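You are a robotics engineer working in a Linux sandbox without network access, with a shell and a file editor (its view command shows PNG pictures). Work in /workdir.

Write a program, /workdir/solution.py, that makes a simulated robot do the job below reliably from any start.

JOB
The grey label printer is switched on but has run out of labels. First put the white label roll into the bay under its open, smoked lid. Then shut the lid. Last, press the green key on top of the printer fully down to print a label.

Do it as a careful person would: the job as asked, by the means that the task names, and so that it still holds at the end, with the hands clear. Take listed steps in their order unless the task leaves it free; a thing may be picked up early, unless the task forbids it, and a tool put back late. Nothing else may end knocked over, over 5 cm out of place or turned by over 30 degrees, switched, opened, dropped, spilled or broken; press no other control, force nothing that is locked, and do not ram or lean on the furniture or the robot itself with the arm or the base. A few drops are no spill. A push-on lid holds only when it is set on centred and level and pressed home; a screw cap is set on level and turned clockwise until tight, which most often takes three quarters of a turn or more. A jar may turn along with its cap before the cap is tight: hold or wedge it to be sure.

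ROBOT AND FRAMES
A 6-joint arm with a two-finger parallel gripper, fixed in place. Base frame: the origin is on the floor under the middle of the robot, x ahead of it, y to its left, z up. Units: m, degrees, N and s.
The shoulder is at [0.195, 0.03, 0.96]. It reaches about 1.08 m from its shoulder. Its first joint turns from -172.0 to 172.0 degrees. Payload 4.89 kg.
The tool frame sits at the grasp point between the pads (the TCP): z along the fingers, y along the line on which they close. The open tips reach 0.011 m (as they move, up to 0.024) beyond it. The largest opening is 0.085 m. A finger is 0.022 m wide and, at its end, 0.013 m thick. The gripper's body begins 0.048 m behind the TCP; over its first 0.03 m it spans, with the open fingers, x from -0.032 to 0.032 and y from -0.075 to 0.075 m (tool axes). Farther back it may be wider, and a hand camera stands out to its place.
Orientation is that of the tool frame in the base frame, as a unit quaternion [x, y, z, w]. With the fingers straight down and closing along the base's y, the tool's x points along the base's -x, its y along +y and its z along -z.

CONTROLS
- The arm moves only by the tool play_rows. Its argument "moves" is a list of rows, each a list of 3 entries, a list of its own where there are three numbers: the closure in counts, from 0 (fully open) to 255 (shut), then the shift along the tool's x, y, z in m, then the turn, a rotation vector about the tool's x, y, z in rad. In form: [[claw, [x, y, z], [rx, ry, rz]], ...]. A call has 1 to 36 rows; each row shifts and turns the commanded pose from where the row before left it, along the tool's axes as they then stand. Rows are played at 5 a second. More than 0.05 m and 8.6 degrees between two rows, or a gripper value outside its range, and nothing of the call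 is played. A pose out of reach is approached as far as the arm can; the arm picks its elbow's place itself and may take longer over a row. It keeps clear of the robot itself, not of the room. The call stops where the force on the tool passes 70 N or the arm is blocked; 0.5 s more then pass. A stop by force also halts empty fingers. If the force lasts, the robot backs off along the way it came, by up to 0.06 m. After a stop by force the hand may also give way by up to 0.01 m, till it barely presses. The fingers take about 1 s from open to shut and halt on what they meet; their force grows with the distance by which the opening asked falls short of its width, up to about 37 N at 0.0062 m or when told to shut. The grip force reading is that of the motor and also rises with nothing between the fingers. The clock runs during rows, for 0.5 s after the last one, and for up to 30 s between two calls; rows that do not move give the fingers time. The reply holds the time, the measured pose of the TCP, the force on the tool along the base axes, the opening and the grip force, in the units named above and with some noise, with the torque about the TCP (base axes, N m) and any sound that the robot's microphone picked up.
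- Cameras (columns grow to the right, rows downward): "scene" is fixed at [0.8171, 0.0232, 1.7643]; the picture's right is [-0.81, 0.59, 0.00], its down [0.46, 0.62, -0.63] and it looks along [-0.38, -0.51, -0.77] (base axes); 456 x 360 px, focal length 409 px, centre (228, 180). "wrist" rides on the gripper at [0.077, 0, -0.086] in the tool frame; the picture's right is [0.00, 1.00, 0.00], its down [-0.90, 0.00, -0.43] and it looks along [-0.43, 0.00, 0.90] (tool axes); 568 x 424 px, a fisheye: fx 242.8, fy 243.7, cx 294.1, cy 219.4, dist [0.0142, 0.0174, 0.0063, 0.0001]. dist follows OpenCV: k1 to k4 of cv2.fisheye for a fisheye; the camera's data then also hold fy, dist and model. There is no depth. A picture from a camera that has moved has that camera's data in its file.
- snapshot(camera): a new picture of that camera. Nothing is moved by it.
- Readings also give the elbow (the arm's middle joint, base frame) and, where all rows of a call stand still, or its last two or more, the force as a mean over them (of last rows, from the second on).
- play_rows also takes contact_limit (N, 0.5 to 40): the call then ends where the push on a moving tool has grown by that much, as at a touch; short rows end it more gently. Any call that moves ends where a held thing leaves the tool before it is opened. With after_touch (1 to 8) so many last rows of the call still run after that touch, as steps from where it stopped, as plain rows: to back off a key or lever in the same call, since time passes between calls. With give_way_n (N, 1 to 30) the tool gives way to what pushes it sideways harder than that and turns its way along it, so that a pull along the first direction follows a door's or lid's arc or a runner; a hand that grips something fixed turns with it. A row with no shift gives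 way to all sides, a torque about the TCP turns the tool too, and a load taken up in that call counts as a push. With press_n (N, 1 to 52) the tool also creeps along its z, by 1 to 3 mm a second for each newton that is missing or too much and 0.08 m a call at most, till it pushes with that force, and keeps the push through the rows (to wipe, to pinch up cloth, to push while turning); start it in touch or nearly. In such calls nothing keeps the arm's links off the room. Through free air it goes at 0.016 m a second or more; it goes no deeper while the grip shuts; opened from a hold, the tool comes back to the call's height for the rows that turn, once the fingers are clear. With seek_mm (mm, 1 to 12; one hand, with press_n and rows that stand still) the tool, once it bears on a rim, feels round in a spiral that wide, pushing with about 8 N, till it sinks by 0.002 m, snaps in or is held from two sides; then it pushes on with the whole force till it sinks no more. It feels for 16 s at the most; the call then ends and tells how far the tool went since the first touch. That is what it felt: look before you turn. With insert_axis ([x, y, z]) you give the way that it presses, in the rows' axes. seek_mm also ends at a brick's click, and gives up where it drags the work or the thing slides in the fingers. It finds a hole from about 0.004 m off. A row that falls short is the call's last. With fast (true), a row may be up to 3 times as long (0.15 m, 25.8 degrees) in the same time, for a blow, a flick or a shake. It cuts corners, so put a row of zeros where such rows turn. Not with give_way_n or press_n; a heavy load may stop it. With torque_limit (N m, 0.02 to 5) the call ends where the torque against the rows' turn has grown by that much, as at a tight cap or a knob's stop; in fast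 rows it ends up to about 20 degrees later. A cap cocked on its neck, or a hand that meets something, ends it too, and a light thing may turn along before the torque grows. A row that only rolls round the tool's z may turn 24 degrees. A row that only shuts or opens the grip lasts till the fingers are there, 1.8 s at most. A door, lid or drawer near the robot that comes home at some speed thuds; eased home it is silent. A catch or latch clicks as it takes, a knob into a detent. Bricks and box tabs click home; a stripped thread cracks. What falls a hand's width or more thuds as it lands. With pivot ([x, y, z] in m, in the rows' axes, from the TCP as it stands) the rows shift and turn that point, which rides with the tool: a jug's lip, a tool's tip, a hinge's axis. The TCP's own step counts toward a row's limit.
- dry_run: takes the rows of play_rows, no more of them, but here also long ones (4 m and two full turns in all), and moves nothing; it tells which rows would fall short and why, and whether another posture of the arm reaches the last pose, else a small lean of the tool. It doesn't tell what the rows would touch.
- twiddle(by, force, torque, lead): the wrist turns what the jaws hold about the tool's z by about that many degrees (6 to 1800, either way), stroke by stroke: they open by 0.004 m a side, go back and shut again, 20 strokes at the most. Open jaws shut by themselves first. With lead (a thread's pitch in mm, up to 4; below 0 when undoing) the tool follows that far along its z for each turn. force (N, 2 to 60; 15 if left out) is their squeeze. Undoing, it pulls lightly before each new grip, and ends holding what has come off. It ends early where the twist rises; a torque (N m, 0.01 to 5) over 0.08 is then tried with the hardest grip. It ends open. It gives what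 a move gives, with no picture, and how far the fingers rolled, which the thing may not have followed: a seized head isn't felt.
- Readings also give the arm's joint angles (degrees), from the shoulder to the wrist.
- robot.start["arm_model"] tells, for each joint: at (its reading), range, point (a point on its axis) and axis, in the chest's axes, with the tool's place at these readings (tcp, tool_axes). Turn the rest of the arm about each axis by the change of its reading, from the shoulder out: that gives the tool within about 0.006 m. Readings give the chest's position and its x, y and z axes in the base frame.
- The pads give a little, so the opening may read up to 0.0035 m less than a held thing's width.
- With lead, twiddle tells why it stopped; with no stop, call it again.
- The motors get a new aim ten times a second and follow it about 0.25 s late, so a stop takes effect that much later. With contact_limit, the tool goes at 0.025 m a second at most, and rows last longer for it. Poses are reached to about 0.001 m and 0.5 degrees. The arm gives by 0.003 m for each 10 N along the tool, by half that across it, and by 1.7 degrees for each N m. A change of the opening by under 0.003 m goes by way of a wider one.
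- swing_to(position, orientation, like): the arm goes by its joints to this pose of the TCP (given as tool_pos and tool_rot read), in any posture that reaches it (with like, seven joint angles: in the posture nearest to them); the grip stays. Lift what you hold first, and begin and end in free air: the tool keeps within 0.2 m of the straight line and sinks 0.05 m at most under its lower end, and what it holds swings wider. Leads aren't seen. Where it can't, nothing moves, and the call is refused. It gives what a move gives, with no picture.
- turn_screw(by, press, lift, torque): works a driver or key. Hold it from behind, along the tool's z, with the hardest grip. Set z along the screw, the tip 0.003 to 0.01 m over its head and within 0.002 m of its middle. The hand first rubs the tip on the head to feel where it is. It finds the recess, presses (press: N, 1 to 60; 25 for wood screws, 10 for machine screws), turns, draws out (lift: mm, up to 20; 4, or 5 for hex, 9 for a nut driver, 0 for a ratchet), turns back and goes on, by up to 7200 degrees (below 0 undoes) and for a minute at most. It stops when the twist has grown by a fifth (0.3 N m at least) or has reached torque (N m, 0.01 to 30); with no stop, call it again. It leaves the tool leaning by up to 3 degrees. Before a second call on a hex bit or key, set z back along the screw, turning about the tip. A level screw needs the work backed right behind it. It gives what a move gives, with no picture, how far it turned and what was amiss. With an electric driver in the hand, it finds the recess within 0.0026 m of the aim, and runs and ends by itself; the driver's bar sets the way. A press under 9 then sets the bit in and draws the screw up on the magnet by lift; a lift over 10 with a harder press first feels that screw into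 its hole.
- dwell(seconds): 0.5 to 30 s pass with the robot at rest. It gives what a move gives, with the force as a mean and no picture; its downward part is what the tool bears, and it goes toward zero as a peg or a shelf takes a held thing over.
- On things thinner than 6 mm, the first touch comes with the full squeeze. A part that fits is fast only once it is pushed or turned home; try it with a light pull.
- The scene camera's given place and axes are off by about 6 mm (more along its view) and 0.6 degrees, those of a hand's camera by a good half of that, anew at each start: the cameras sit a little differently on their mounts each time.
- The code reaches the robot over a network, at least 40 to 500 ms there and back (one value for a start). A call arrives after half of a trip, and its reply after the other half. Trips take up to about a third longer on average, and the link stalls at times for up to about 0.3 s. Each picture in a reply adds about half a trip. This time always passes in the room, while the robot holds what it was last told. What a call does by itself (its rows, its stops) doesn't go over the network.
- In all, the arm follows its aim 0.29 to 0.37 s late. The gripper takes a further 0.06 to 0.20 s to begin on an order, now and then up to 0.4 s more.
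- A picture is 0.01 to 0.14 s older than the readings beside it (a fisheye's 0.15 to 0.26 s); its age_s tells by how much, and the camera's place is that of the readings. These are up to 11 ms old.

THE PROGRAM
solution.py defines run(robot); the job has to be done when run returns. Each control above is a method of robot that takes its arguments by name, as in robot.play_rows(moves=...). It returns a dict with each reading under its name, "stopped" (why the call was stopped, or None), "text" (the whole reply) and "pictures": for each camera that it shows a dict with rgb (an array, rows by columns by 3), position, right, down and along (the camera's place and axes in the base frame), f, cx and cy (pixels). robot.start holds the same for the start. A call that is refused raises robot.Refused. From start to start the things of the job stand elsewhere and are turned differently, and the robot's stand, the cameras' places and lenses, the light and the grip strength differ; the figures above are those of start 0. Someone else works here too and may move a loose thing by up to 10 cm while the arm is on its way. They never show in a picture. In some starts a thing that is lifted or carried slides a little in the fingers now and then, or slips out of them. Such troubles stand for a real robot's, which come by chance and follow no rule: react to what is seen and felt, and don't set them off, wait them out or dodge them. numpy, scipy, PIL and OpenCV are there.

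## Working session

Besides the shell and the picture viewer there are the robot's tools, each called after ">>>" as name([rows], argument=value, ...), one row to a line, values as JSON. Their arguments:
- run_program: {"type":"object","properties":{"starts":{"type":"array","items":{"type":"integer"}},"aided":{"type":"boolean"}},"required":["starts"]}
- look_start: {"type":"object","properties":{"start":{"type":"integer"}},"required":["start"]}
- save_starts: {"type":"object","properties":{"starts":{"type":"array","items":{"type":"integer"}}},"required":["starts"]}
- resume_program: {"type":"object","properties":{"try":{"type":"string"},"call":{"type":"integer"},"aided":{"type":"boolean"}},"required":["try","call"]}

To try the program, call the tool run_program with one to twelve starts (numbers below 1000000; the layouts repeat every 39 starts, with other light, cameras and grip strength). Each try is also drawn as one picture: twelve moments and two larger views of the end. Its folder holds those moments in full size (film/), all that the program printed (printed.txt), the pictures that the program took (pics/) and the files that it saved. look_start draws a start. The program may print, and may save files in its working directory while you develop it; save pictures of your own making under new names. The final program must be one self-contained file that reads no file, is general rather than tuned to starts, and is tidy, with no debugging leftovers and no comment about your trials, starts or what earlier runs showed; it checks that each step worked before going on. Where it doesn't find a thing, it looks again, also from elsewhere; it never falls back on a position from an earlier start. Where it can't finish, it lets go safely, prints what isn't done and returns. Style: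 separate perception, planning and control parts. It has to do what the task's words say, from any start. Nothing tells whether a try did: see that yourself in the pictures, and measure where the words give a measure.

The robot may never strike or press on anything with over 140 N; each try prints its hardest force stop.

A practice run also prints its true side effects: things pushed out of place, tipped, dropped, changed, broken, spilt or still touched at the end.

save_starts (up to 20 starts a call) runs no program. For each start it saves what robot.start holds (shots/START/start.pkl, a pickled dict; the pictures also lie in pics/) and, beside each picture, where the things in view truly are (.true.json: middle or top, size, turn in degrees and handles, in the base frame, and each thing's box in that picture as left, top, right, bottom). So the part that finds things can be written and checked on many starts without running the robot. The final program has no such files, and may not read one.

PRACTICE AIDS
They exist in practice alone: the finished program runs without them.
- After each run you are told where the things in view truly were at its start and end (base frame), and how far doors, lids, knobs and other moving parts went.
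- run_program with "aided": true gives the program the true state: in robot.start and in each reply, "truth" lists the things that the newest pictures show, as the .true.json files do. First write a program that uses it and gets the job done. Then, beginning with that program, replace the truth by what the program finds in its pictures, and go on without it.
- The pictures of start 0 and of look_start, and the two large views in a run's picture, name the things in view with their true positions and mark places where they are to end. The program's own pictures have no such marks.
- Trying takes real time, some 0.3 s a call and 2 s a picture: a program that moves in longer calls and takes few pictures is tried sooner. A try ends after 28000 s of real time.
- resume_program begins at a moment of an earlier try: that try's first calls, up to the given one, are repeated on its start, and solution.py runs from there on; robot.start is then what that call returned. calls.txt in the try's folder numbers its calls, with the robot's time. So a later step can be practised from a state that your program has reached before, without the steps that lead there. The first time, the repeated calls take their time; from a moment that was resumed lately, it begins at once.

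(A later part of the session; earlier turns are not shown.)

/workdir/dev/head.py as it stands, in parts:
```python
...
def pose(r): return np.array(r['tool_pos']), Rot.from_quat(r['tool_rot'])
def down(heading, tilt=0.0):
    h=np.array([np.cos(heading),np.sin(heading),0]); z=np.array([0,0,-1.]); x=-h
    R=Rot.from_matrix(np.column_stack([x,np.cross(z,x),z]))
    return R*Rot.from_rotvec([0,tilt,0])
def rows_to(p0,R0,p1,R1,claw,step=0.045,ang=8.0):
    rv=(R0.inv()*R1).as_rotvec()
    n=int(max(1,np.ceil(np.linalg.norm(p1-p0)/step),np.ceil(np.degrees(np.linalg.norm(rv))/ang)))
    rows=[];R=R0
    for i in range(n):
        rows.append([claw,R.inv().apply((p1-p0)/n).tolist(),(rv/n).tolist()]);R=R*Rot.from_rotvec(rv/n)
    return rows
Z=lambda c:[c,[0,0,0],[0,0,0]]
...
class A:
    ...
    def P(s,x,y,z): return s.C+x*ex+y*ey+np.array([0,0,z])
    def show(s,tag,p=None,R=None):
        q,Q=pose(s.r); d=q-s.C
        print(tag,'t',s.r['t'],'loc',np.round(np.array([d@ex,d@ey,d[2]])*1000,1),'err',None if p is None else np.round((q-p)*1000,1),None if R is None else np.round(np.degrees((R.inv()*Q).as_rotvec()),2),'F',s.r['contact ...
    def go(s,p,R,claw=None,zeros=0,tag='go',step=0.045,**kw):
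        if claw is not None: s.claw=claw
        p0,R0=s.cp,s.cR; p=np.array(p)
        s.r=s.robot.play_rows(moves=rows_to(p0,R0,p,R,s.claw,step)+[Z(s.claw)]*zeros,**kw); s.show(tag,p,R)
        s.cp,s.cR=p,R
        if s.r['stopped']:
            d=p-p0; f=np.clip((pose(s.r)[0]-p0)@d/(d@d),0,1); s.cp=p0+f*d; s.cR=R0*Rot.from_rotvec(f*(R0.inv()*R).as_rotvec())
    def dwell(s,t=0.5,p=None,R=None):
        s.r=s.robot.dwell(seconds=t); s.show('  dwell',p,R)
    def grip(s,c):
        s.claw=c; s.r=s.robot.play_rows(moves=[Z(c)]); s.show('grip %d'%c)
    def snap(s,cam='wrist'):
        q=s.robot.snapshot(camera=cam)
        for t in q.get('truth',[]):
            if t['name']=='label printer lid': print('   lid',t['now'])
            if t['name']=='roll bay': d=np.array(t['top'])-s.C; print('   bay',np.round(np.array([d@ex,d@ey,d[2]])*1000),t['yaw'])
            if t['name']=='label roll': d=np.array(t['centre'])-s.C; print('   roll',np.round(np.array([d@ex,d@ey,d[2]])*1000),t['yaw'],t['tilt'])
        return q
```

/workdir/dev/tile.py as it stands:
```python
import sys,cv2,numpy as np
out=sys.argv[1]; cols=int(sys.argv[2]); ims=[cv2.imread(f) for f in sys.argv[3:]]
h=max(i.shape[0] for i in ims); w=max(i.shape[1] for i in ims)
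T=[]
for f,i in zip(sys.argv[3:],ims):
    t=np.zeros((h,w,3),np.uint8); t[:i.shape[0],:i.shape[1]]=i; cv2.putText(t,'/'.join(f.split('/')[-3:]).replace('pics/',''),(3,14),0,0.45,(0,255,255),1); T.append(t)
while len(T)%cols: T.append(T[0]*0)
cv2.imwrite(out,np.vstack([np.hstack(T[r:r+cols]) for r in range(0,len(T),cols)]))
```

View /workdir/dev/t.png

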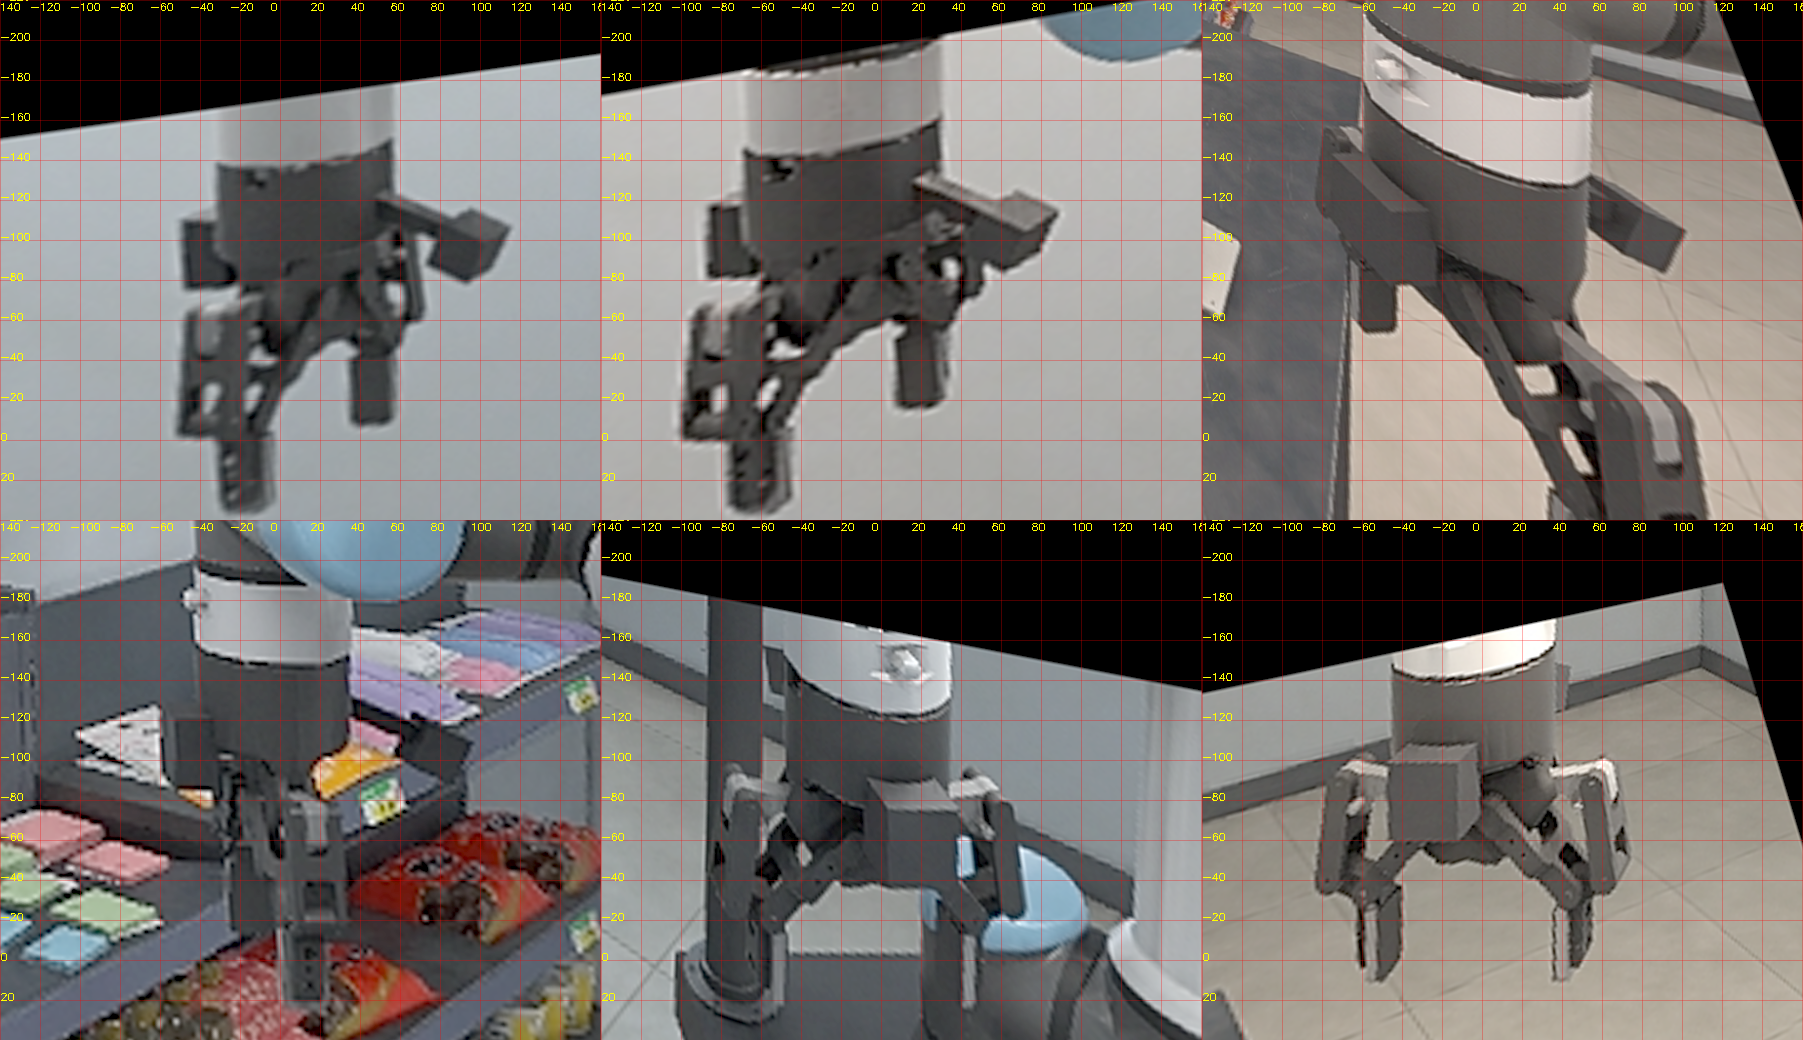

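```bash
cd /workdir; cat dev/head.py - > solution.py <<'E'
def path(a,pts,R,tag,**kw):
    rows=[];p0,R0=a.cp,a.cR
    for p in pts:
        rows+=rows_to(p0,R0,p,R,a.claw); p0,R0=p,R
    a.r=a.robot.play_rows(moves=rows,**kw); a.cp,a.cR=p0,R0; a.show(tag,p0,R0)
def run(robot):
    a=A(robot); P=a.P; R=down(H)
    rng=np.random.default_rng(0)
    a.go(P(0,0,0.3),R)
    for prof in ([0.004],[0.012,0.003],[0.02,0.008,0.002],[0.003,0.002,0.001],'zero'):
      for i in range(4):
        p=P(0,0,0.3)+rng.uniform(-0.06,0.06,3); u=(p-a.cp)/np.linalg.norm(p-a.cp)
        if prof=='zero': path(a,[p,p,p],R,str(prof))
        else: path(a,[p-u*d for d in prof]+[p],R,str(prof))
    roll=np.array(a.T['label roll']['centre']); ry=np.radians(a.T['label roll']['yaw'])
    h=ry+np.pi/2; h=(h-H+np.pi/2)%np.pi-np.pi/2+H
    a.go(roll+[0,0,0.15],down(h))
    g=roll.copy(); g[2]=0.971-0.015+0.022
    a.go(g,down(h),step=0.02)
    a.grip(255)
    a.go(g+[0,0,0.12],down(h)); 
    a.go(P(0,0.046,0.17),R)
    a.go(P(0,0.046,0.11),R,step=0.01)
    a.go(P(0,0.046,0.088),R,step=0.004,contact_limit=3)
    a.grip(118); a.dwell(); a.snap()
    a.go(P(0,0.046,0.13),R,step=0.01)
    a.go(P(0,0.0,0.23),R,claw=255)
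    a.go(P(0,0.145,0.23),R); 
    def tip(ang,r=0.072,n=0.006):
        t=np.radians(ang); y=0.1-r*np.cos(t)+n*np.sin(t); z=0.082+r*np.sin(t)+n*np.cos(t)
        return P(0,y+0.011,z+0.024)
    a.go(P(0,0.145,tip(95)[2]-0.92),R,step=0.02)
    for a0,a1 in ((105,80),(75,50),(45,30),(25,20),(17,14),(12,10),(8,6)):
        path(a,[tip(x) for x in np.linspace(a0,a1,5)],R,'arc %d'%a1); print(a.r['text'].split('\n')[-1]); a.snap('scene')
    a.go(tip(0)-[0,0,0.01],R,step=0.002,contact_limit=6); print(a.r['text']); a.dwell(); a.snap('scene')
    a.go(P(0,0.03,0.18),R); a.snap(); a.snap('scene')
    a.go(P(0.028,-0.025,0.125),R,step=0.02); a.snap()
    for z in np.arange(0.111,0.1015,-0.001):
        a.go(P(0.028,-0.025,z),R,zeros=3,tag='key')
        if a.r['mean force'][2]>12: break
    print(a.r['text'])
    a.go(P(0.028,-0.025,0.14),R)
    a.go(P(0.0,-0.06,0.2),R,claw=0); a.dwell(2); a.snap(); a.snap('scene')
E
```

```text
(no output)
```

>>> run_program(starts=[26], aided=true)

```text
start 26: the program ran to its end; ended at 115 s after 72 calls; force stops 0; side effects: none; picture: runs/008_start26/film.png
truly, at the start (base frame, m): label roll middle [0.646, -0.173, 0.945], turned 19.0 degrees; roll bay top [0.449, -0.52, 0.932], turned -135.0 degrees; label printer lid middle [0.488, -0.559, 1.048], turned to 95.0 degrees (shut 0.0, open 105.0); print key middle [0.376, -0.486, 1.0], slid to -0.0 (shut 0.0, open 0.002); label printer switch middle [0.41, -0.452, 1.004], slid to 0.012 (shut 0.0, open 0.012); barcode reader switch middle [0.704, -0.36, 0.962], slid to 0.0 (shut 0.0, open 0.012)
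truly, at the end (base frame, m): label printer lid middle [0.451, -0.522, 1.003], turned to -0.0 degrees (shut 0.0, open 105.0); print key middle [0.376, -0.486, 1.0], slid to -0.0 (shut 0.0, open 0.002); label printer switch middle [0.41, -0.452, 1.004], slid to 0.012 (shut 0.0, open 0.012); label printer middle [0.414, -0.484, 0.959], turned -135.0 degrees; square sticky note pack middle [0.485, -0.685, 0.925], turned -102.0 degrees; barcode reader switch middle [0.704, -0.36, 0.962], slid to 0.0 (shut 0.0, open 0.012); square sticky note pack middle [0.39, -0.768, 0.925], turned -156.0 degrees; barcode reader middle [0.725, -0.449, 0.961], turned -135.0 degrees; small sticky note pack middle [0.239, -0.811, 0.925], turned -130.0 degrees
truly, parts that move: label printer lid turns from 0 (shut) to 105 (open) degrees: 95 at the start, -0 to 95 on the way, -0 at the end; print key slides from 0 (shut) to 2 (open) mm: -0 at the start, -0 to 2 on the way, -0 at the end; label printer switch slides from 0 (shut) to 12 (open) mm: 12 at the start, 12 to 12 on the way, 12 at the end; barcode reader switch slides from 0 (shut) to 12 (open) mm: 0 at the start, 0 to 0 on the way, 0 at the end; kitchen scale tare button slides from 0 (shut) to 2 (open) mm: -0 at the start, -0 to -0 on the way, -0 at the end; top drawer unit drawer slides from 0 (shut) to 445 (open) mm: 0 at the start, 0 to 0 on the way, 0 at the end; second drawer unit drawer slides from 0 (shut) to 445 (open) mm: 0 at the start, 0 to 0 on the way, 0 at the end
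y t 93.5 loc [ 28.5 -26.8 109.8] err [-1.6  0.9 -1.2] [0.   0.   0.18] F [0.5, 0.4, -0.6] [-0.06, -0.17, -0.39] M [-0.02, -0.02, 0.04] gap 0.0 20.7 None []
key t 95.2 loc [ 28.5 -26.8 109.8] err [-1.6  0.9 -0.2] [0.   0.   0.18] F [0.1, 0.5, -0.3] [-0.01, 0.05, -0.04] M [0.0, 0.02, 0.02] gap 0.0 21.5 None []
key t 96.8 loc [ 28.1 -25.7 109. ] err [-0.6  0.4 -0. ] [0.   0.   0.18] F [0.3, -0.2, 0.3] [-0.06, -0.11, 0.03] M [0.04, 0.01, 0.01] gap 0.0 21.2 None []
key t 98.5 loc [ 27.9 -25.8 108.1] err [-0.5  0.6  0.1] [0.   0.   0.18] F [0.6, -0.6, -0.5] [0.26, 0.18, 0.02] M [-0.06, 0.0, 0.0] gap 0.0 21.4 None []
key t 100.2 loc [ 28.1 -25.6 107.4] err [-0.5  0.4  0.4] [0.   0.   0.18] F [0.2, -0.6, 0.9] [-0.12, 0.21, 0.51] M [0.02, -0.02, -0.01] gap 0.0 16.1 None []
key t 101.9 loc [ 28.  -25.7 106.7] err [-0.5  0.5  0.7] [0.   0.   0.18] F [0.2, 0.3, 0.5] [-0.14, -0.1, 1.17] M [0.0, 0.01, 0.0] gap 0.0 16.2 None []
key t 103.6 loc [ 28.1 -25.4 105.4] err [-0.4  0.2  0.4] [0.   0.   0.18] F [-0.3, -0.3, 1.8] [0.29, -0.29, 2.33] M [-0.01, 0.0, -0.02] gap 0.0 16.0 None [('heard', 'click')]
key t 105.3 loc [ 28.6 -25.4 105.2] err [-0.7 -0.2  1.2] [-0.11  0.04  0.13] F [0.9, 1.9, 3.7] [0.95, 1.77, 4.56] M [0.03, -0.04, -0.01] gap 0.0 16.5 None []
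key t 107.0 loc [ 28.6 -25.4 105.2] err [-0.7 -0.2  2.2] [-0.11  0.04  0.13] F [1.3, 2.6, 5.0] [0.96, 1.98, 4.55] M [0.03, -0.06, 0.0] gap 0.0 15.9 None []
key t 108.6 loc [ 28.6 -25.4 105.2] err [-0.7 -0.1  3.2] [-0.04 -0.11  0.18] F [-0.1, 1.0, 7.7] [0.07, 0.62, 7.03] M [-0.01, -0.02, -0.02] gap 0.0 16.1 None []
t: 108.6
tool_pos: [0.3753, -0.4861, 1.0252]
tool_rot: [0.384, 0.923, 0.0, 0.001]
contact_force: [-0.1, 1.0, 7.7]
mean force: [0.07, 0.62, 7.03]
moment: [-0.01, -0.02, -0.02]
finger_gap: 0.0
grip_force: 16.1
joint angles: [-70.4, 11.8, 0.0, 94.4, 106.2, 90.0, -25.3]
elbow: [0.0964, -0.081, 1.3765]
joints allow a turn about the tool's z of: [200.0, -150.0]
chest position: [-0.0001, -0.0, 0.9601]
chest axes: [[1.0, 0.0, 0.0001], [0.0, 1.0, -0.0001], [-0.0001, 0.0001, 1.0]]
go t 109.7 loc [ 28.5 -25.4 140. ] err [-0.6 -0.1  0. ] [0.   0.   0.18] F [0.1, 0.0, -0.3] None M [-0.02, 0.02, -0.01] gap 0.0 21.2 None []
go t 111.0 loc [  1.2 -62.4 199.7] err [-2.6  0.9 -0.3] [ 0.11 -0.04  0.13] F [-0.7, -0.3, 0.4] None M [0.0, 0.03, 0.01] gap 0.0576 0.1 None []
  dwell t 113.8 loc [  1.3 -62.3 199.6] err None None F [-0.1, 0.7, -0.3] [-0.02, -0.12, -0.14] M [0.0, 0.01, 0.02] gap 0.0857 0.2 None []
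   lid -0.0
   lid -0.0
```

```bash
cd /workdir; d=$(ls -d runs/* | tail -1); grep -v -e '^   bay' -e '^chest' $d/printed.txt | cut -c1-200 | head -62; python3 dev/tile.py dev/t.png 3 $(ls $d/pics/*wrist.png | tail -3) $(ls $d/pics/*scene.png | tail -3)
```

```text
go t 3.3 loc [ -0.8  -0.2 298.7] err [ 0.4  0.7 -1.3] [0.04 0.11 0.03] F [-0.2, 0.7, 0.2] None M [-0.03, -0.02, 0.02] gap 0.0852 0.1 None []
[0.004] t 5.6 loc [  9.   31.7 244.5] err [-0.4 -1.2 -0.4] [0.04 0.11 0.03] F [-0.9, -0.1, 0.5] None M [-0.01, 0.0, -0.02] gap 0.0852 0.1 None []
[0.004] t 7.6 loc [ 16.3 -68.  348.4] err [-1.6 -1.  -1.1] [ 0.11 -0.04  0.03] F [0.4, 0.0, -0.4] None M [0.0, 0.03, 0.02] gap 0.0852 0.1 None []
[0.004] t 9.1 loc [-27.6 -10.6 305.9] err [-0.8 -0.6  0.7] [0.15 0.06 0.03] F [0.6, 0.1, 0.2] None M [-0.02, 0.03, 0.02] gap 0.0852 0.1 None []
[0.004] t 10.5 loc [-63.2  11.1 240.3] err [ 0.3 -1.  -0. ] [0.04 0.11 0.03] F [-0.4, 0.0, 0.0] None M [-0.01, 0.01, 0.02] gap 0.0852 0.0 None []
[0.012, 0.003] t 12.4 loc [  9.1  70.  327.4] err [ 0.1  0.  -0.2] [0.04 0.11 0.03] F [-0.1, 0.2, -0.4] None M [0.02, -0.01, 0.01] gap 0.0852 0.0 None []
[0.012, 0.003] t 14.3 loc [ -4.4 -59.6 305.4] err [-0.2  1.7  0.4] [ 0.11 -0.04  0.03] F [-0.1, -0.4, 0.9] None M [0.0, 0.04, 0.01] gap 0.0852 0.1 None []
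[0.012, 0.003] t 16.0 loc [ 23.8 -10.5 243.5] err [-0.2 -0.1  0.1] [0.04 0.11 0.03] F [-0.4, 0.2, -1.2] None M [-0.01, 0.0, -0.02] gap 0.0852 0.1 None []
[0.012, 0.003] t 17.7 loc [ 18.1 -47.1 317.7] err [-1.  0.  0.] [0.04 0.11 0.03] F [0.7, 0.7, -0.1] None M [-0.04, 0.0, 0.0] gap 0.0852 0.0 None []
[0.02, 0.008, 0.002] t 19.6 loc [  0.4  17.9 358.9] err [-1.5  1.  -0.8] [0.04 0.11 0.03] F [0.0, 0.3, 0.2] None M [-0.03, 0.0, -0.03] gap 0.0852 0.1 None []
[0.02, 0.008, 0.002] t 21.5 loc [-56.1  24.  317.7] err [-1.1  0.4 -0.4] [0.04 0.11 0.03] F [-0.1, 0.1, 0.8] None M [0.01, 0.0, -0.02] gap 0.0852 0.0 None []
[0.02, 0.008, 0.002] t 23.4 loc [ -5.4  25.1 256.7] err [-1.1 -0.6  0.5] [0.04 0.11 0.03] F [-0.4, -0.1, 0.6] None M [-0.02, 0.01, 0.0] gap 0.0852 0.1 None []
[0.02, 0.008, 0.002] t 25.1 loc [-19.4  16.2 277.3] err [-1.5 -0.8  0.1] [0.04 0.11 0.03] F [-0.6, -0.6, 0.2] None M [-0.01, 0.0, 0.02] gap 0.0852 0.0 None []
[0.003, 0.002, 0.001] t 26.9 loc [-31.2 -34.8 353.1] err [-0.9 -0.1  1. ] [0.04 0.11 0.03] F [0.9, 0.7, 0.7] None M [0.01, 0.01, 0.04] gap 0.0852 0.1 None []
[0.003, 0.002, 0.001] t 28.9 loc [  5.8 -19.3 278.9] err [-0.7  1.   0.3] [0.04 0.11 0.03] F [0.8, 0.0, 0.3] None M [-0.01, 0.0, 0.0] gap 0.0852 0.1 None []
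[0.003, 0.002, 0.001] t 30.5 loc [  4.9  21.5 286.4] err [ 0.4  0.8 -0.6] [0.04 0.11 0.03] F [-1.2, -0.5, -0.5] None M [0.0, -0.01, -0.01] gap 0.0852 0.0 None []
[0.003, 0.002, 0.001] t 32.2 loc [ -9.5  55.5 314.9] err [-0.9  0.2  0.1] [0.04 0.11 0.03] F [-0.1, 0.6, 0.3] None M [0.0, 0.01, -0.01] gap 0.0852 0.1 None []
zero t 34.1 loc [  7.7 -66.6 336.1] err [-2.7  1.8  1.6] [ 0.11 -0.04  0.03] F [-0.8, -0.6, 0.3] [-0.85, 0.23, 0.02] M [0.02, -0.01, 0.0] gap 0.0852 0.0 None []
zero t 35.8 loc [ -9.8 -54.1 249.1] err [-0.1  0.   2.1] [0.04 0.11 0.03] F [0.3, -0.1, -0.6] [0.13, -0.68, -0.8] M [0.04, 0.0, 0.02] gap 0.0852 0.0 None []
zero t 37.8 loc [ 44.5  15.7 295.4] err [-0.7 -0.7  1.4] [0.04 0.11 0.03] F [0.0, -0.2, -0.4] [0.09, -0.22, 0.32] M [-0.01, -0.04, 0.03] gap 0.0852 0.0 None []
zero t 39.4 loc [  0.2  49.6 246. ] err [-0.6 -2.9 -0.2] [0.04 0.11 0.03] F [-0.4, -0.6, 0.5] [0.4, -0.17, -0.05] M [-0.02, 0.0, 0.05] gap 0.0852 0.1 None []
go t 43.0 loc [-381.8  -55.1  176.5] err [-1.5 -2.   1.5] [-0.03  0.16  0.04] F [-0.1, 0.1, -0.3] None M [-0.02, 0.0, -0.02] gap 0.0852 0.1 None []
go t 45.1 loc [-383.8  -56.3   58. ] err [-0.9  0.3  0. ] [-0.03  0.16  0.04] F [0.1, -0.5, 0.4] None M [0.0, -0.04, 0.0] gap 0.0852 0.0 None []
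grip 255 t 48.5 loc [-383.8  -56.3   57.5] err None None F [1.0, -0.2, 0.3] [0.11, 0.13, 0.08] M [-0.01, 0.03, -0.02] gap 0.043 25.7 None []
go t 50.0 loc [-385.2  -56.1  178.7] err [0.2 1.2 0.7] [-0.03  0.16  0.04] F [0.1, -0.7, -1.2] None M [0.0, 0.04, 0.0] gap 0.043 25.6 None []
go t 52.8 loc [  1.7  44.6 167.9] err [-2.2 -0.2 -2.1] [-0.12  0.3   0.03] F [-0.3, 0.3, -1.2] None M [0.05, -0.02, -0.01] gap 0.043 25.2 None []
go t 55.1 loc [  0.2  45.6 110. ] err [-0.4  0.1  0. ] [-0.12  0.3   0.18] F [0.4, -0.6, -0.2] None M [0.02, 0.01, 0.01] gap 0.043 25.5 None []
go t 57.1 loc [ 0.3 46.1 88. ] err [-0.1 -0.3  0. ] [-0.12  0.3   0.18] F [0.2, 0.7, 0.4] None M [0.0, 0.0, 0.01] gap 0.043 26.0 None []
grip 118 t 58.8 loc [ 0.4 45.9 88.2] err None None F [0.1, 0.2, 0.3] [0.0, 0.18, -0.32] M [0.02, 0.01, 0.04] gap 0.0456 0.1 None []
  dwell t 60.1 loc [ 0.4 45.9 88.2] err None None F [0.2, -0.2, -1.2] [0.02, -0.3, 0.07] M [-0.01, 0.0, 0.02] gap 0.0456 0.1 None []
   roll [ 0. 46. 37.] 46.0 0
   lid 95.0
go t 62.4 loc [  0.3  45.6 129.9] err [-0.5  0.1 -0.1] [-0.19 -0.17  0.18] F [0.1, -0.5, 0.3] None M [-0.03, 0.01, -0.03] gap 0.0456 0.1 None []
go t 63.9 loc [  0.7  -1.1 229.1] err [-1.3  0.3 -0.9] [ 0.06 -0.15  0.18] F [-0.3, 0.1, -1.5] None M [-0.02, -0.02, 0.0] gap 0.0 21.2 None []
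go t 65.6 loc [  1.4 144.6 230.2] err [-1.3 -0.7  0.2] [-0.02  0.26  0.18] F [-0.6, -0.3, -0.3] None M [0.03, 0.05, -0.02] gap 0.0 21.1 None []
go t 67.1 loc [  0.8 145.1 178. ] err [-0.5 -0.7  0.8] [0.04 0.11 0.18] F [0.1, 0.5, 0.0] None M [0.01, 0.0, -0.02] gap 0.0 21.3 None []
arc 80 t 69.0 loc [  0.8 103.4 179.2] err [-1.3  0.1  1.3] [0.   0.   0.18] F [-0.6, -0.2, -0.2] None M [-0.01, 0.02, 0.0] gap 0.0 20.7 None []
   roll [ 0. 46. 37.] 46.0 0
   lid 78.6
arc 50 t 71.3 loc [  1.4  68.5 164.8] err [-1.6 -0.4 -0.2] [0.   0.   0.18] F [-0.2, 0.4, -0.4] None M [-0.01, 0.01, 0.02] gap 0.0 21.2 None []
   roll [ 0. 46. 37.] 46.0 0
   lid 50.8
arc 30 t 73.6 loc [  1.4  51.8 146.7] err [-0.9 -1.1 -0.5] [0.   0.   0.18] F [-0.4, -0.5, -0.1] None M [0.01, 0.01, -0.01] gap 0.0 20.9 None []
   roll [ 0. 46. 37.] 46.0 0
   lid 31.2
arc 20 t 75.9 loc [  1.1  44.8 136.6] err [-1.2 -0.3  0.3] [0.   0.   0.18] F [0.5, -0.7, 0.0] None M [0.02, -0.01, -0.01] gap 0.0 21.5 None []
   roll [ 0. 46. 37.] 46.0 0
   lid 21.6
arc 14 t 78.2 loc [  1.5  42.7 128.8] err [-1.  -1.1 -0.4] [0.   0.   0.18] F [-0.2, 0.3, 0.1] None M [-0.02, -0.01, 0.03] gap 0.0 21.2 None []
   roll [ 0. 46. 37.] 46.0 0
   lid 15.4
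arc 10 t 80.5 loc [  0.6  40.3 124.2] err [-1.1  0.2 -0.2] [0.   0.   0.18] F [1.2, 0.2, 0.2] None M [0.01, -0.01, 0.0] gap 0.0 20.7 None []
   roll [ 0. 46. 37.] 46.0 0
   lid 11.5
arc 6 t 82.8 loc [  1.   39.3 119.6] err [-1.2 -0.2  0.1] [0.   0.   0.18] F [0.2, -1.0, 0.0] None M [0.0, -0.05, -0.02] gap 0.0 20.7 None []
   roll [ 0. 46. 37.] 46.0 0
   lid 7.7
go t 85.6 loc [ -0.1  39.1 109.6] err [0.1 0.1 7.6] [0.   0.   0.18] F [0.1, -0.7, 0.3] None M [-0.01, -0.01, 0.03] gap 0.0 16.0 stopped in row 8: the force on the tool changed by as much as was asked
t: 85.6
tool_pos: [0.4412, -0.5114, 1.0296]
tool_rot: [0.384, 0.923, 0.0, 0.0]
contact_force: [0.1, -0.7, 0.3]
```

View /workdir/dev/t.png

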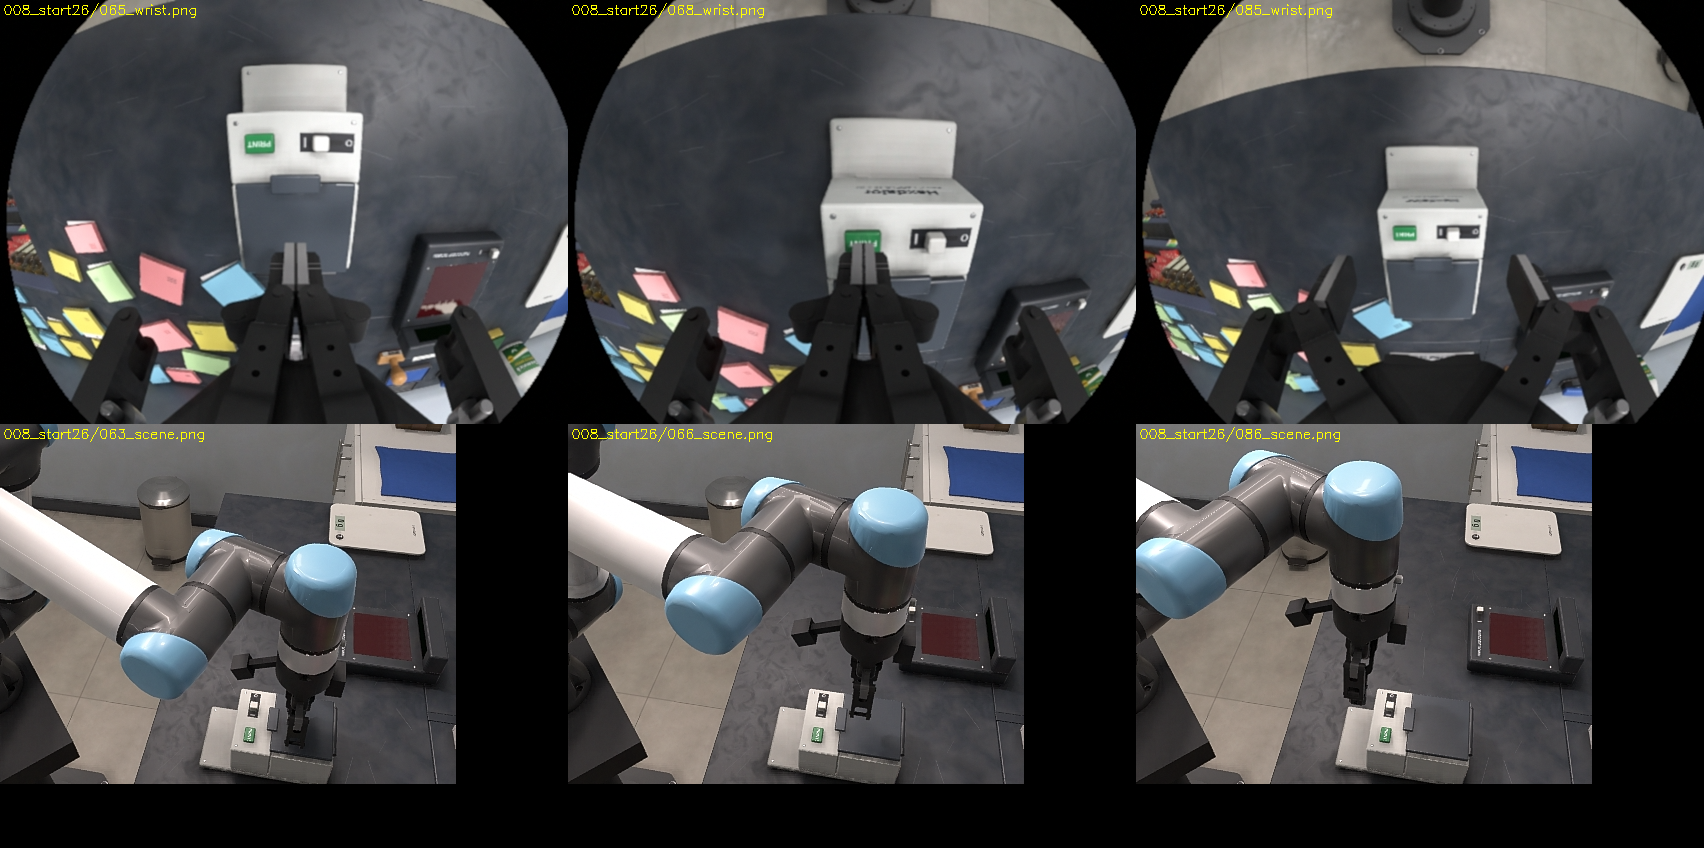

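```bash
cd /workdir; d=runs/008_start26; grep -n -i -e heard -e '^go t 8[5-9]' -e '^  dwell t 8' $d/printed.txt | cut -c1-250; tail -22 $d/calls.txt; cat dev/head.py - > solution.py <<'E'
def run(robot):
    a=A(robot); P=a.P; R=down(H); a.claw=255
    a.go(P(0.028,-0.025,0.16),R)
    a.go(P(0,-0.10,0.12),down(H,-0.5)); a.dwell(); a.snap()
    a.go(P(0.028,-0.025,0.16),R)
    a.go(P(0.028,-0.025,0.12),R,step=0.01)
    a.go(P(0.028,-0.025,0.098),R,step=0.002,contact_limit=8); print(a.r['text']); a.dwell(1.0)
    a.go(P(0.028,-0.025,0.16),R)
    a.go(P(0,-0.10,0.12),down(H,-0.5),claw=0); a.dwell(); a.snap(); a.dwell(10); a.snap(); a.snap('scene')
E
```

```text
73:go t 85.6 loc [ -0.1  39.1 109.6] err [0.1 0.1 7.6] [0.   0.   0.18] F [0.1, -0.7, 0.3] None M [-0.01, -0.01, 0.03] gap 0.0 16.0 stopped in row 8: the force on the tool changed by as much as was asked; the commanded pose now lies on the row's line
86:heard: click
88:  dwell t 86.9 loc [ -0.1  39.1 109.7] err None None F [0.4, -0.3, 0.1] [0.23, -0.21, 0.35] M [0.01, 0.03, 0.0] gap 0.0 16.1 None []
92:go t 88.6 loc [  0.2  29.1 180. ] err [-0.8  0.5  0. ] [0.   0.   0.18] F [0.3, 0.3, 0.9] None M [0.01, 0.02, 0.03] gap 0.0 21.7 None []
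103:key t 103.6 loc [ 28.1 -25.4 105.4] err [-0.4  0.2  0.4] [0.   0.   0.18] F [-0.3, -0.3, 1.8] [0.29, -0.29, 2.33] M [-0.01, 0.0, -0.02] gap 0.0 16.0 None [('heard', 'click')]
51 86.9 s dwell
52 87.2 s snapshot
53 88.6 s play_rows
54 88.9 s snapshot
55 89.3 s snapshot
56 91.3 s play_rows
57 91.6 s snapshot
58 93.5 s play_rows
59 95.2 s play_rows
60 96.8 s play_rows
61 98.5 s play_rows
62 100.2 s play_rows
63 101.9 s play_rows
64 103.6 s play_rows
65 105.3 s play_rows
66 107.0 s play_rows
67 108.6 s play_rows
68 109.7 s play_rows
69 111.0 s play_rows
70 113.8 s dwell
71 114.1 s snapshot
72 114.5 s snapshot
```

>>> resume_program(try="008_start26", call=54, aided=true)

```text
start 26: the program ran to its end; ended at 115 s after 15 calls; force stops 0; side effects: none; picture: runs/009_start26/film.png
truly, at the start (base frame, m): label roll middle [0.646, -0.173, 0.945], turned 19.0 degrees; roll bay top [0.449, -0.52, 0.932], turned -135.0 degrees; label printer lid middle [0.488, -0.559, 1.048], turned to 95.0 degrees (shut 0.0, open 105.0); print key middle [0.376, -0.486, 1.0], slid to -0.0 (shut 0.0, open 0.002); label printer switch middle [0.41, -0.452, 1.004], slid to 0.012 (shut 0.0, open 0.012); barcode reader switch middle [0.704, -0.36, 0.962], slid to 0.0 (shut 0.0, open 0.012)
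truly, at the end (base frame, m): label roll middle [0.446, -0.517, 0.958], turned 45.0 degrees; label printer lid middle [0.451, -0.522, 1.003], turned to -0.0 degrees (shut 0.0, open 105.0); print key middle [0.376, -0.486, 1.0], slid to -0.0 (shut 0.0, open 0.002); label printer switch middle [0.41, -0.452, 1.004], slid to 0.012 (shut 0.0, open 0.012); label printer middle [0.414, -0.484, 0.959], turned -135.0 degrees; square sticky note pack middle [0.485, -0.685, 0.925], turned -102.0 degrees; barcode reader switch middle [0.704, -0.36, 0.962], slid to 0.0 (shut 0.0, open 0.012); square sticky note pack middle [0.39, -0.768, 0.925], turned -156.0 degrees; barcode reader middle [0.725, -0.449, 0.961], turned -135.0 degrees; small sticky note pack middle [0.239, -0.811, 0.925], turned -130.0 degrees; pen cap middle [0.643, -0.735, 1.049], turned 6.0 degrees; pen cap middle [0.662, -0.716, 1.049], turned -41.0 degrees; gel pen middle [0.662, -0.715, 0.991], turned -41.0 degrees; gel pen middle [0.642, -0.735, 0.991], turned 6.0 degrees; pen cap middle [0.603, -0.775, 1.049], turned 100.0 degrees; gel pen middle [0.702, -0.676, 0.991], turned -135.0 degrees
truly, parts that move: label printer lid turns from 0 (shut) to 105 (open) degrees: 95 at the start, -0 to 95 on the way, -0 at the end; print key slides from 0 (shut) to 2 (open) mm: -0 at the start, -0 to 1.7 on the way, -0 at the end; label printer switch slides from 0 (shut) to 12 (open) mm: 12 at the start, 12 to 12 on the way, 12 at the end; barcode reader switch slides from 0 (shut) to 12 (open) mm: 0 at the start, 0 to 0 on the way, 0 at the end; kitchen scale tare button slides from 0 (shut) to 2 (open) mm: -0 at the start, -0 to -0 on the way, -0 at the end; top drawer unit drawer slides from 0 (shut) to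 445 (open) mm: 0 at the start, 0 to 0 on the way, 0 at the end; second drawer unit drawer slides from 0 (shut) to 445 (open) mm: 0 at the start, 0 to 0 on the way, 0 at the end
-0.04] F [0.8, 0.2, 0.2] None M [-0.03, 0.05, 0.01] gap 0.0001 21.6 None []
  dwell t 90.1 loc [   1.2 -100.   119.6] err None None F [-0.4, 0.0, 0.0] [-0.04, 0.11, 0.17] M [0.0, 0.0, 0.01] gap 0.0001 21.4 None []
   roll [ 0. 46. 37.] 45.0 0
   bay [ 0. 51. 12.] -135.0
   lid -0.0
go t 92.2 loc [ 28.5 -22.8 159.3] err [ 1.2 -1.9 -0.7] [0.04 0.11 0.13] F [0.5, -0.3, -0.8] None M [0.06, 0.01, 0.04] gap 0.0001 21.2 None []
go t 94.1 loc [ 27.6 -24.4 119.4] err [ 0.7 -0.1 -0.6] [0.   0.   0.13] F [0.4, -0.4, 0.2] None M [-0.05, -0.01, 0.0] gap 0.0001 20.8 None []
go t 97.2 loc [ 28.8 -23.8 105.3] err [ 0.3 -1.4  7.3] [0.   0.   0.13] F [-0.6, 0.3, 2.6] None M [-0.02, -0.04, 0.0] gap 0.0001 16.1 stopped in row 12: the force on the tool changed by as much as was asked; the commanded pose now lies on the row's line, as far along as the tool got [('heard', 'click'), ('stopped in row 12', "the force on the tool changed by as much as was asked; the commanded pose now lies on the row's line, as far along as the tool got")]
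t: 97.2
tool_pos: [0.3763, -0.4874, 1.0253]
tool_rot: [0.384, 0.924, 0.0, 0.0]
contact_force: [-0.6, 0.3, 2.6]
moment: [-0.02, -0.04, 0.0]
finger_gap: 0.0001
grip_force: 16.1
joint angles: [-70.4, 12.0, 0.0, 94.0, 106.0, 90.0, -25.3]
elbow: [0.096, -0.0792, 1.376]
joints allow a turn about the tool's z of: [200.0, -150.0]
chest position: [-0.0, -0.0001, 0.9601]
chest axes: [[1.0, 0.0, 0.0], [0.0, 1.0, 0.0], [0.0, 0.0, 1.0]]
heard: click
stopped in row 12: the force on the tool changed by as much as was asked; the commanded pose now lies on the row's line, as far along as the tool got
  dwell t 99.0 loc [ 28.8 -23.8 105.5] err None None F [-0.5, -0.6, 2.3] [0.17, -0.31, 1.86] M [0.0, -0.03, 0.0] gap 0.0001 15.7 None []
go t 100.3 loc [ 28.1 -25.  159.8] err [-0.1 -0.1 -0.2] [-0.04 -0.11  0.03] F [-0.3, -0.1, 0.1] None M [0.03, 0.02, 0.0] gap 0.0001 20.7 None []
go t 102.0 loc [  0.1 -98.1 120.2] err [ 1.2 -1.4  0.2] [ 0.15 -0.38  0.04] F [0.6, -0.5, 0.3] None M [0.0, 0.01, -0.01] gap 0.0851 0.2 None []
  dwell t 103.3 loc [  0.3 -98.  120.1] err None None F [-0.4, 0.0, 0.6] [0.02, -0.16, 0.3] M [-0.02, -0.01, -0.02] gap 0.0851 0.1 None []
   roll [ 0. 46. 38.] 45.0 0
   bay [ 0. 51. 12.] -135.0
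   lid -0.0
  dwell t 114.5 loc [  0.3 -98.  120.1] err None None F [0.4, 0.2, -0.2] [-0.04, 0.01, 0.04] M [0.05, 0.03, 0.0] gap 0.0851 0.0 None []
   roll [ 0. 46. 38.] 45.0 0
   bay [ 0. 51. 12.] -135.0
   lid -0.0
   roll [ 0. 46. 38.] 45.0 0
   lid -0.0
```

```bash
cd /workdir; d=$(ls -d runs/* | tail -1); echo $d; ls $d/pics; python3 dev/tile.py dev/t.png 2 $(ls $d/pics/*wrist.png | tail -3) $(ls $d/pics/*scene.png | tail -1)
```

```text
runs/009_start26
069_wrist.json
069_wrist.png
074_wrist.json
074_wrist.png
084_wrist.json
084_wrist.png
087_wrist.json
087_wrist.png
088_scene.json
088_scene.png
```

View /workdir/dev/t.png

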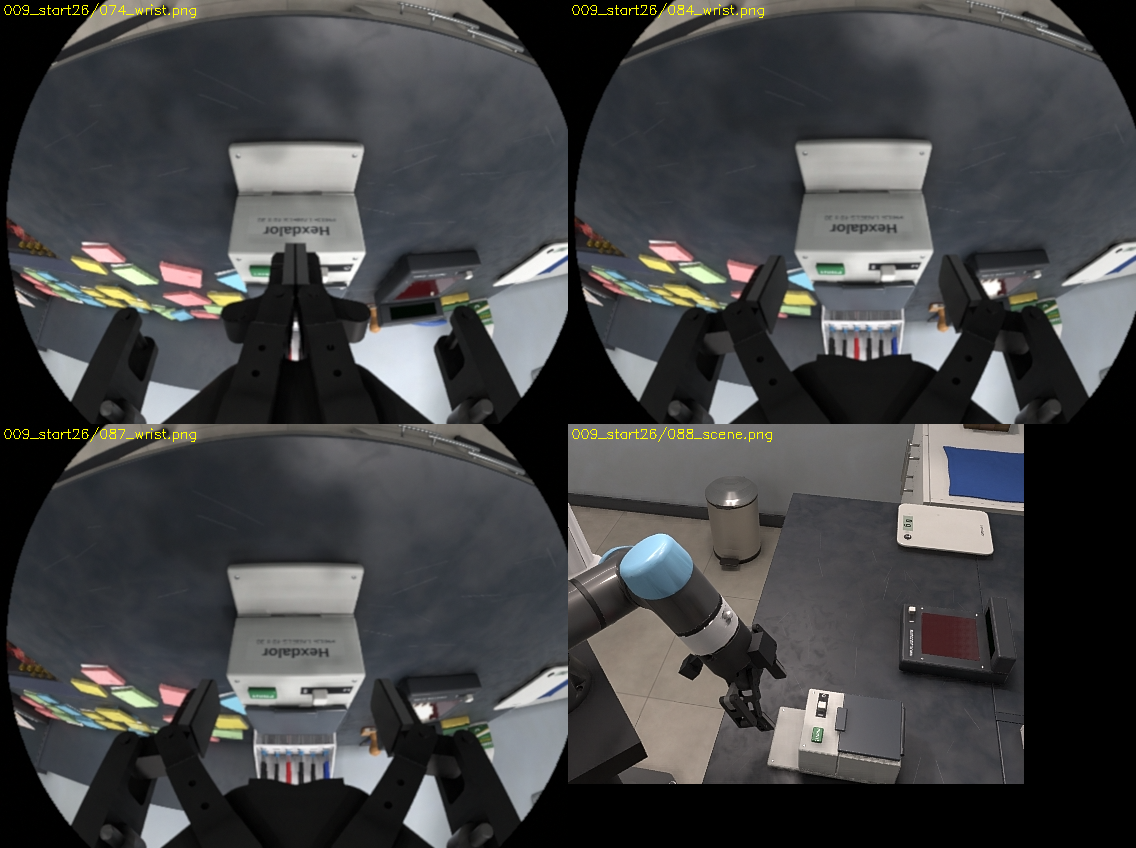

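```bash
cd /workdir; cat dev/head.py - > solution.py <<'E'
def path(a,pts,R,tag,**kw):
    rows=[];p0,R0=a.cp,a.cR
    for p in pts:
        rows+=rows_to(p0,R0,p,R,a.claw); p0,R0=p,R
    a.r=a.robot.play_rows(moves=rows,**kw); a.cp,a.cR=p0,R0; a.show(tag,p0,R0)
def run(robot):
    a=A(robot); P=a.P; R=down(H); log=[]
    def snap(tag):
        q=robot.snapshot(camera='wrist'); log.append((tag,a.r['t'],a.r['tool_pos'],a.r['tool_rot'],q['pictures']['wrist'],q['truth']))
        pickle.dump(log,open('log.pkl','wb'))
        for t in q['truth']:
            if t['name'] in('label roll','print key'): print('    ',tag,t['name'],t['centre'],t.get('yaw'),t.get('tilt'))
            a.T[t['name']]=t
        key=np.array(a.T['print key']['handles'][0]); C=key-0.028*ex+0.025*ey; C[2]=0.92
        if np.linalg.norm(C-a.C)>0.003: print('PRINTER MOVED',C-a.C); a.C=C
    def look(cam,R,tag):
        a.go(cam-R.apply([0.077,0,-0.086]),R,zeros=2,tag=tag); snap(tag)
    look(P(0,-0.02,0.38),R,'cal0')
    look(P(-0.05,0,0.33),down(H-1.4,-0.3),'cal1')
    look(P(0.05,0,0.33),down(H+1.4,-0.3),'cal2')
    look(P(0,-0.03,0.24),down(H,0.0),'cal3')
    a.go(P(0,0,0.27),R)
    for k in range(3):
        roll=np.array(a.T['label roll']['centre']); ry=np.radians(a.T['label roll']['yaw'])
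        h=ry+np.pi/2; h=(h-H+np.pi/2)%np.pi-np.pi/2+H
        d=roll-a.C
        if d@ey>0.1 and d@ex>-0.16 and np.array([np.cos(h),np.sin(h),0])@ex<0: h+=np.pi
        a.go(roll+[0,0,0.24],down(h),zeros=2); snap('roll_hi')
        if np.linalg.norm(roll-a.T['label roll']['centre'])>0.004: print('ROLL MOVED'); continue
        a.go(roll+[0,0,0.09],down(h),claw=70,zeros=2); snap('roll_lo')
        if np.linalg.norm(roll-a.T['label roll']['centre'])>0.004: print('ROLL MOVED'); continue
        g=roll.copy(); g[2]=0.971-0.017+0.022
        a.go(g,down(h),step=0.015,zeros=2); snap('roll_at')
        if np.linalg.norm(roll-a.T['label roll']['centre'])>0.004: print('ROLL MOVED'); a.go(roll+[0,0,0.2],down(h)); continue
        break
    a.grip(255)
    z=0.27 if d@ey>0.1 else 0.18
    g[2]=0.92+z; a.go(g,down(h),zeros=2,step=0.03); snap('held')
    if a.r['finger_gap']<0.03: return
    a.go(P(0,0.0,z),R,step=0.03)
    if a.r['finger_gap']<0.03: a.dwell(2); snap('lost'); return
    a.go(P(0,0.044,0.16),R,zeros=2,step=0.02); snap('over_bay')
    if a.r['finger_gap']<0.03: return
    a.go(P(0,0.044,0.11),R,step=0.01)
    a.go(P(0,0.044,0.086),R,step=0.004,contact_limit=3)
    a.grip(118)
    a.go(P(0,0.044,0.13),R,step=0.01)
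    a.go(P(0,0.05,0.21),R,claw=0,zeros=3); snap('loaded')
    a.go(P(0,0.145,0.23),R,claw=255,zeros=3); snap('behind')
    def tip(ang,r=0.072,n=0.004):
        t=np.radians(ang); y=0.1-r*np.cos(t)+n*np.sin(t); z=0.082+r*np.sin(t)+n*np.cos(t)
        return P(0,y+0.011,z+0.024)
    a.go(P(0,0.145,tip(95)[2]-0.92),R,step=0.02)
    path(a,[tip(x) for x in np.linspace(105,8,20)],R,'arc')
    a.go(tip(0)-[0,0,0.008],R,step=0.002,contact_limit=6)
    a.go(P(0,0.03,0.18),R,zeros=2); snap('shut')
    a.go(P(0.028,-0.025,0.118),R,step=0.02)
    a.go(P(0.028,-0.025,0.098),R,step=0.002,contact_limit=3)
    a.r=robot.play_rows(moves=[Z(255)]*6,press_n=10); a.show('press'); print(a.r['text'].split('\n')[-2:])
    a.cp=pose(a.r)[0]
    a.go(P(0.028,-0.025,0.2),R); a.go(P(0.028,-0.025,0.22),R,step=0.005)
E
```

```text
(no output)
```

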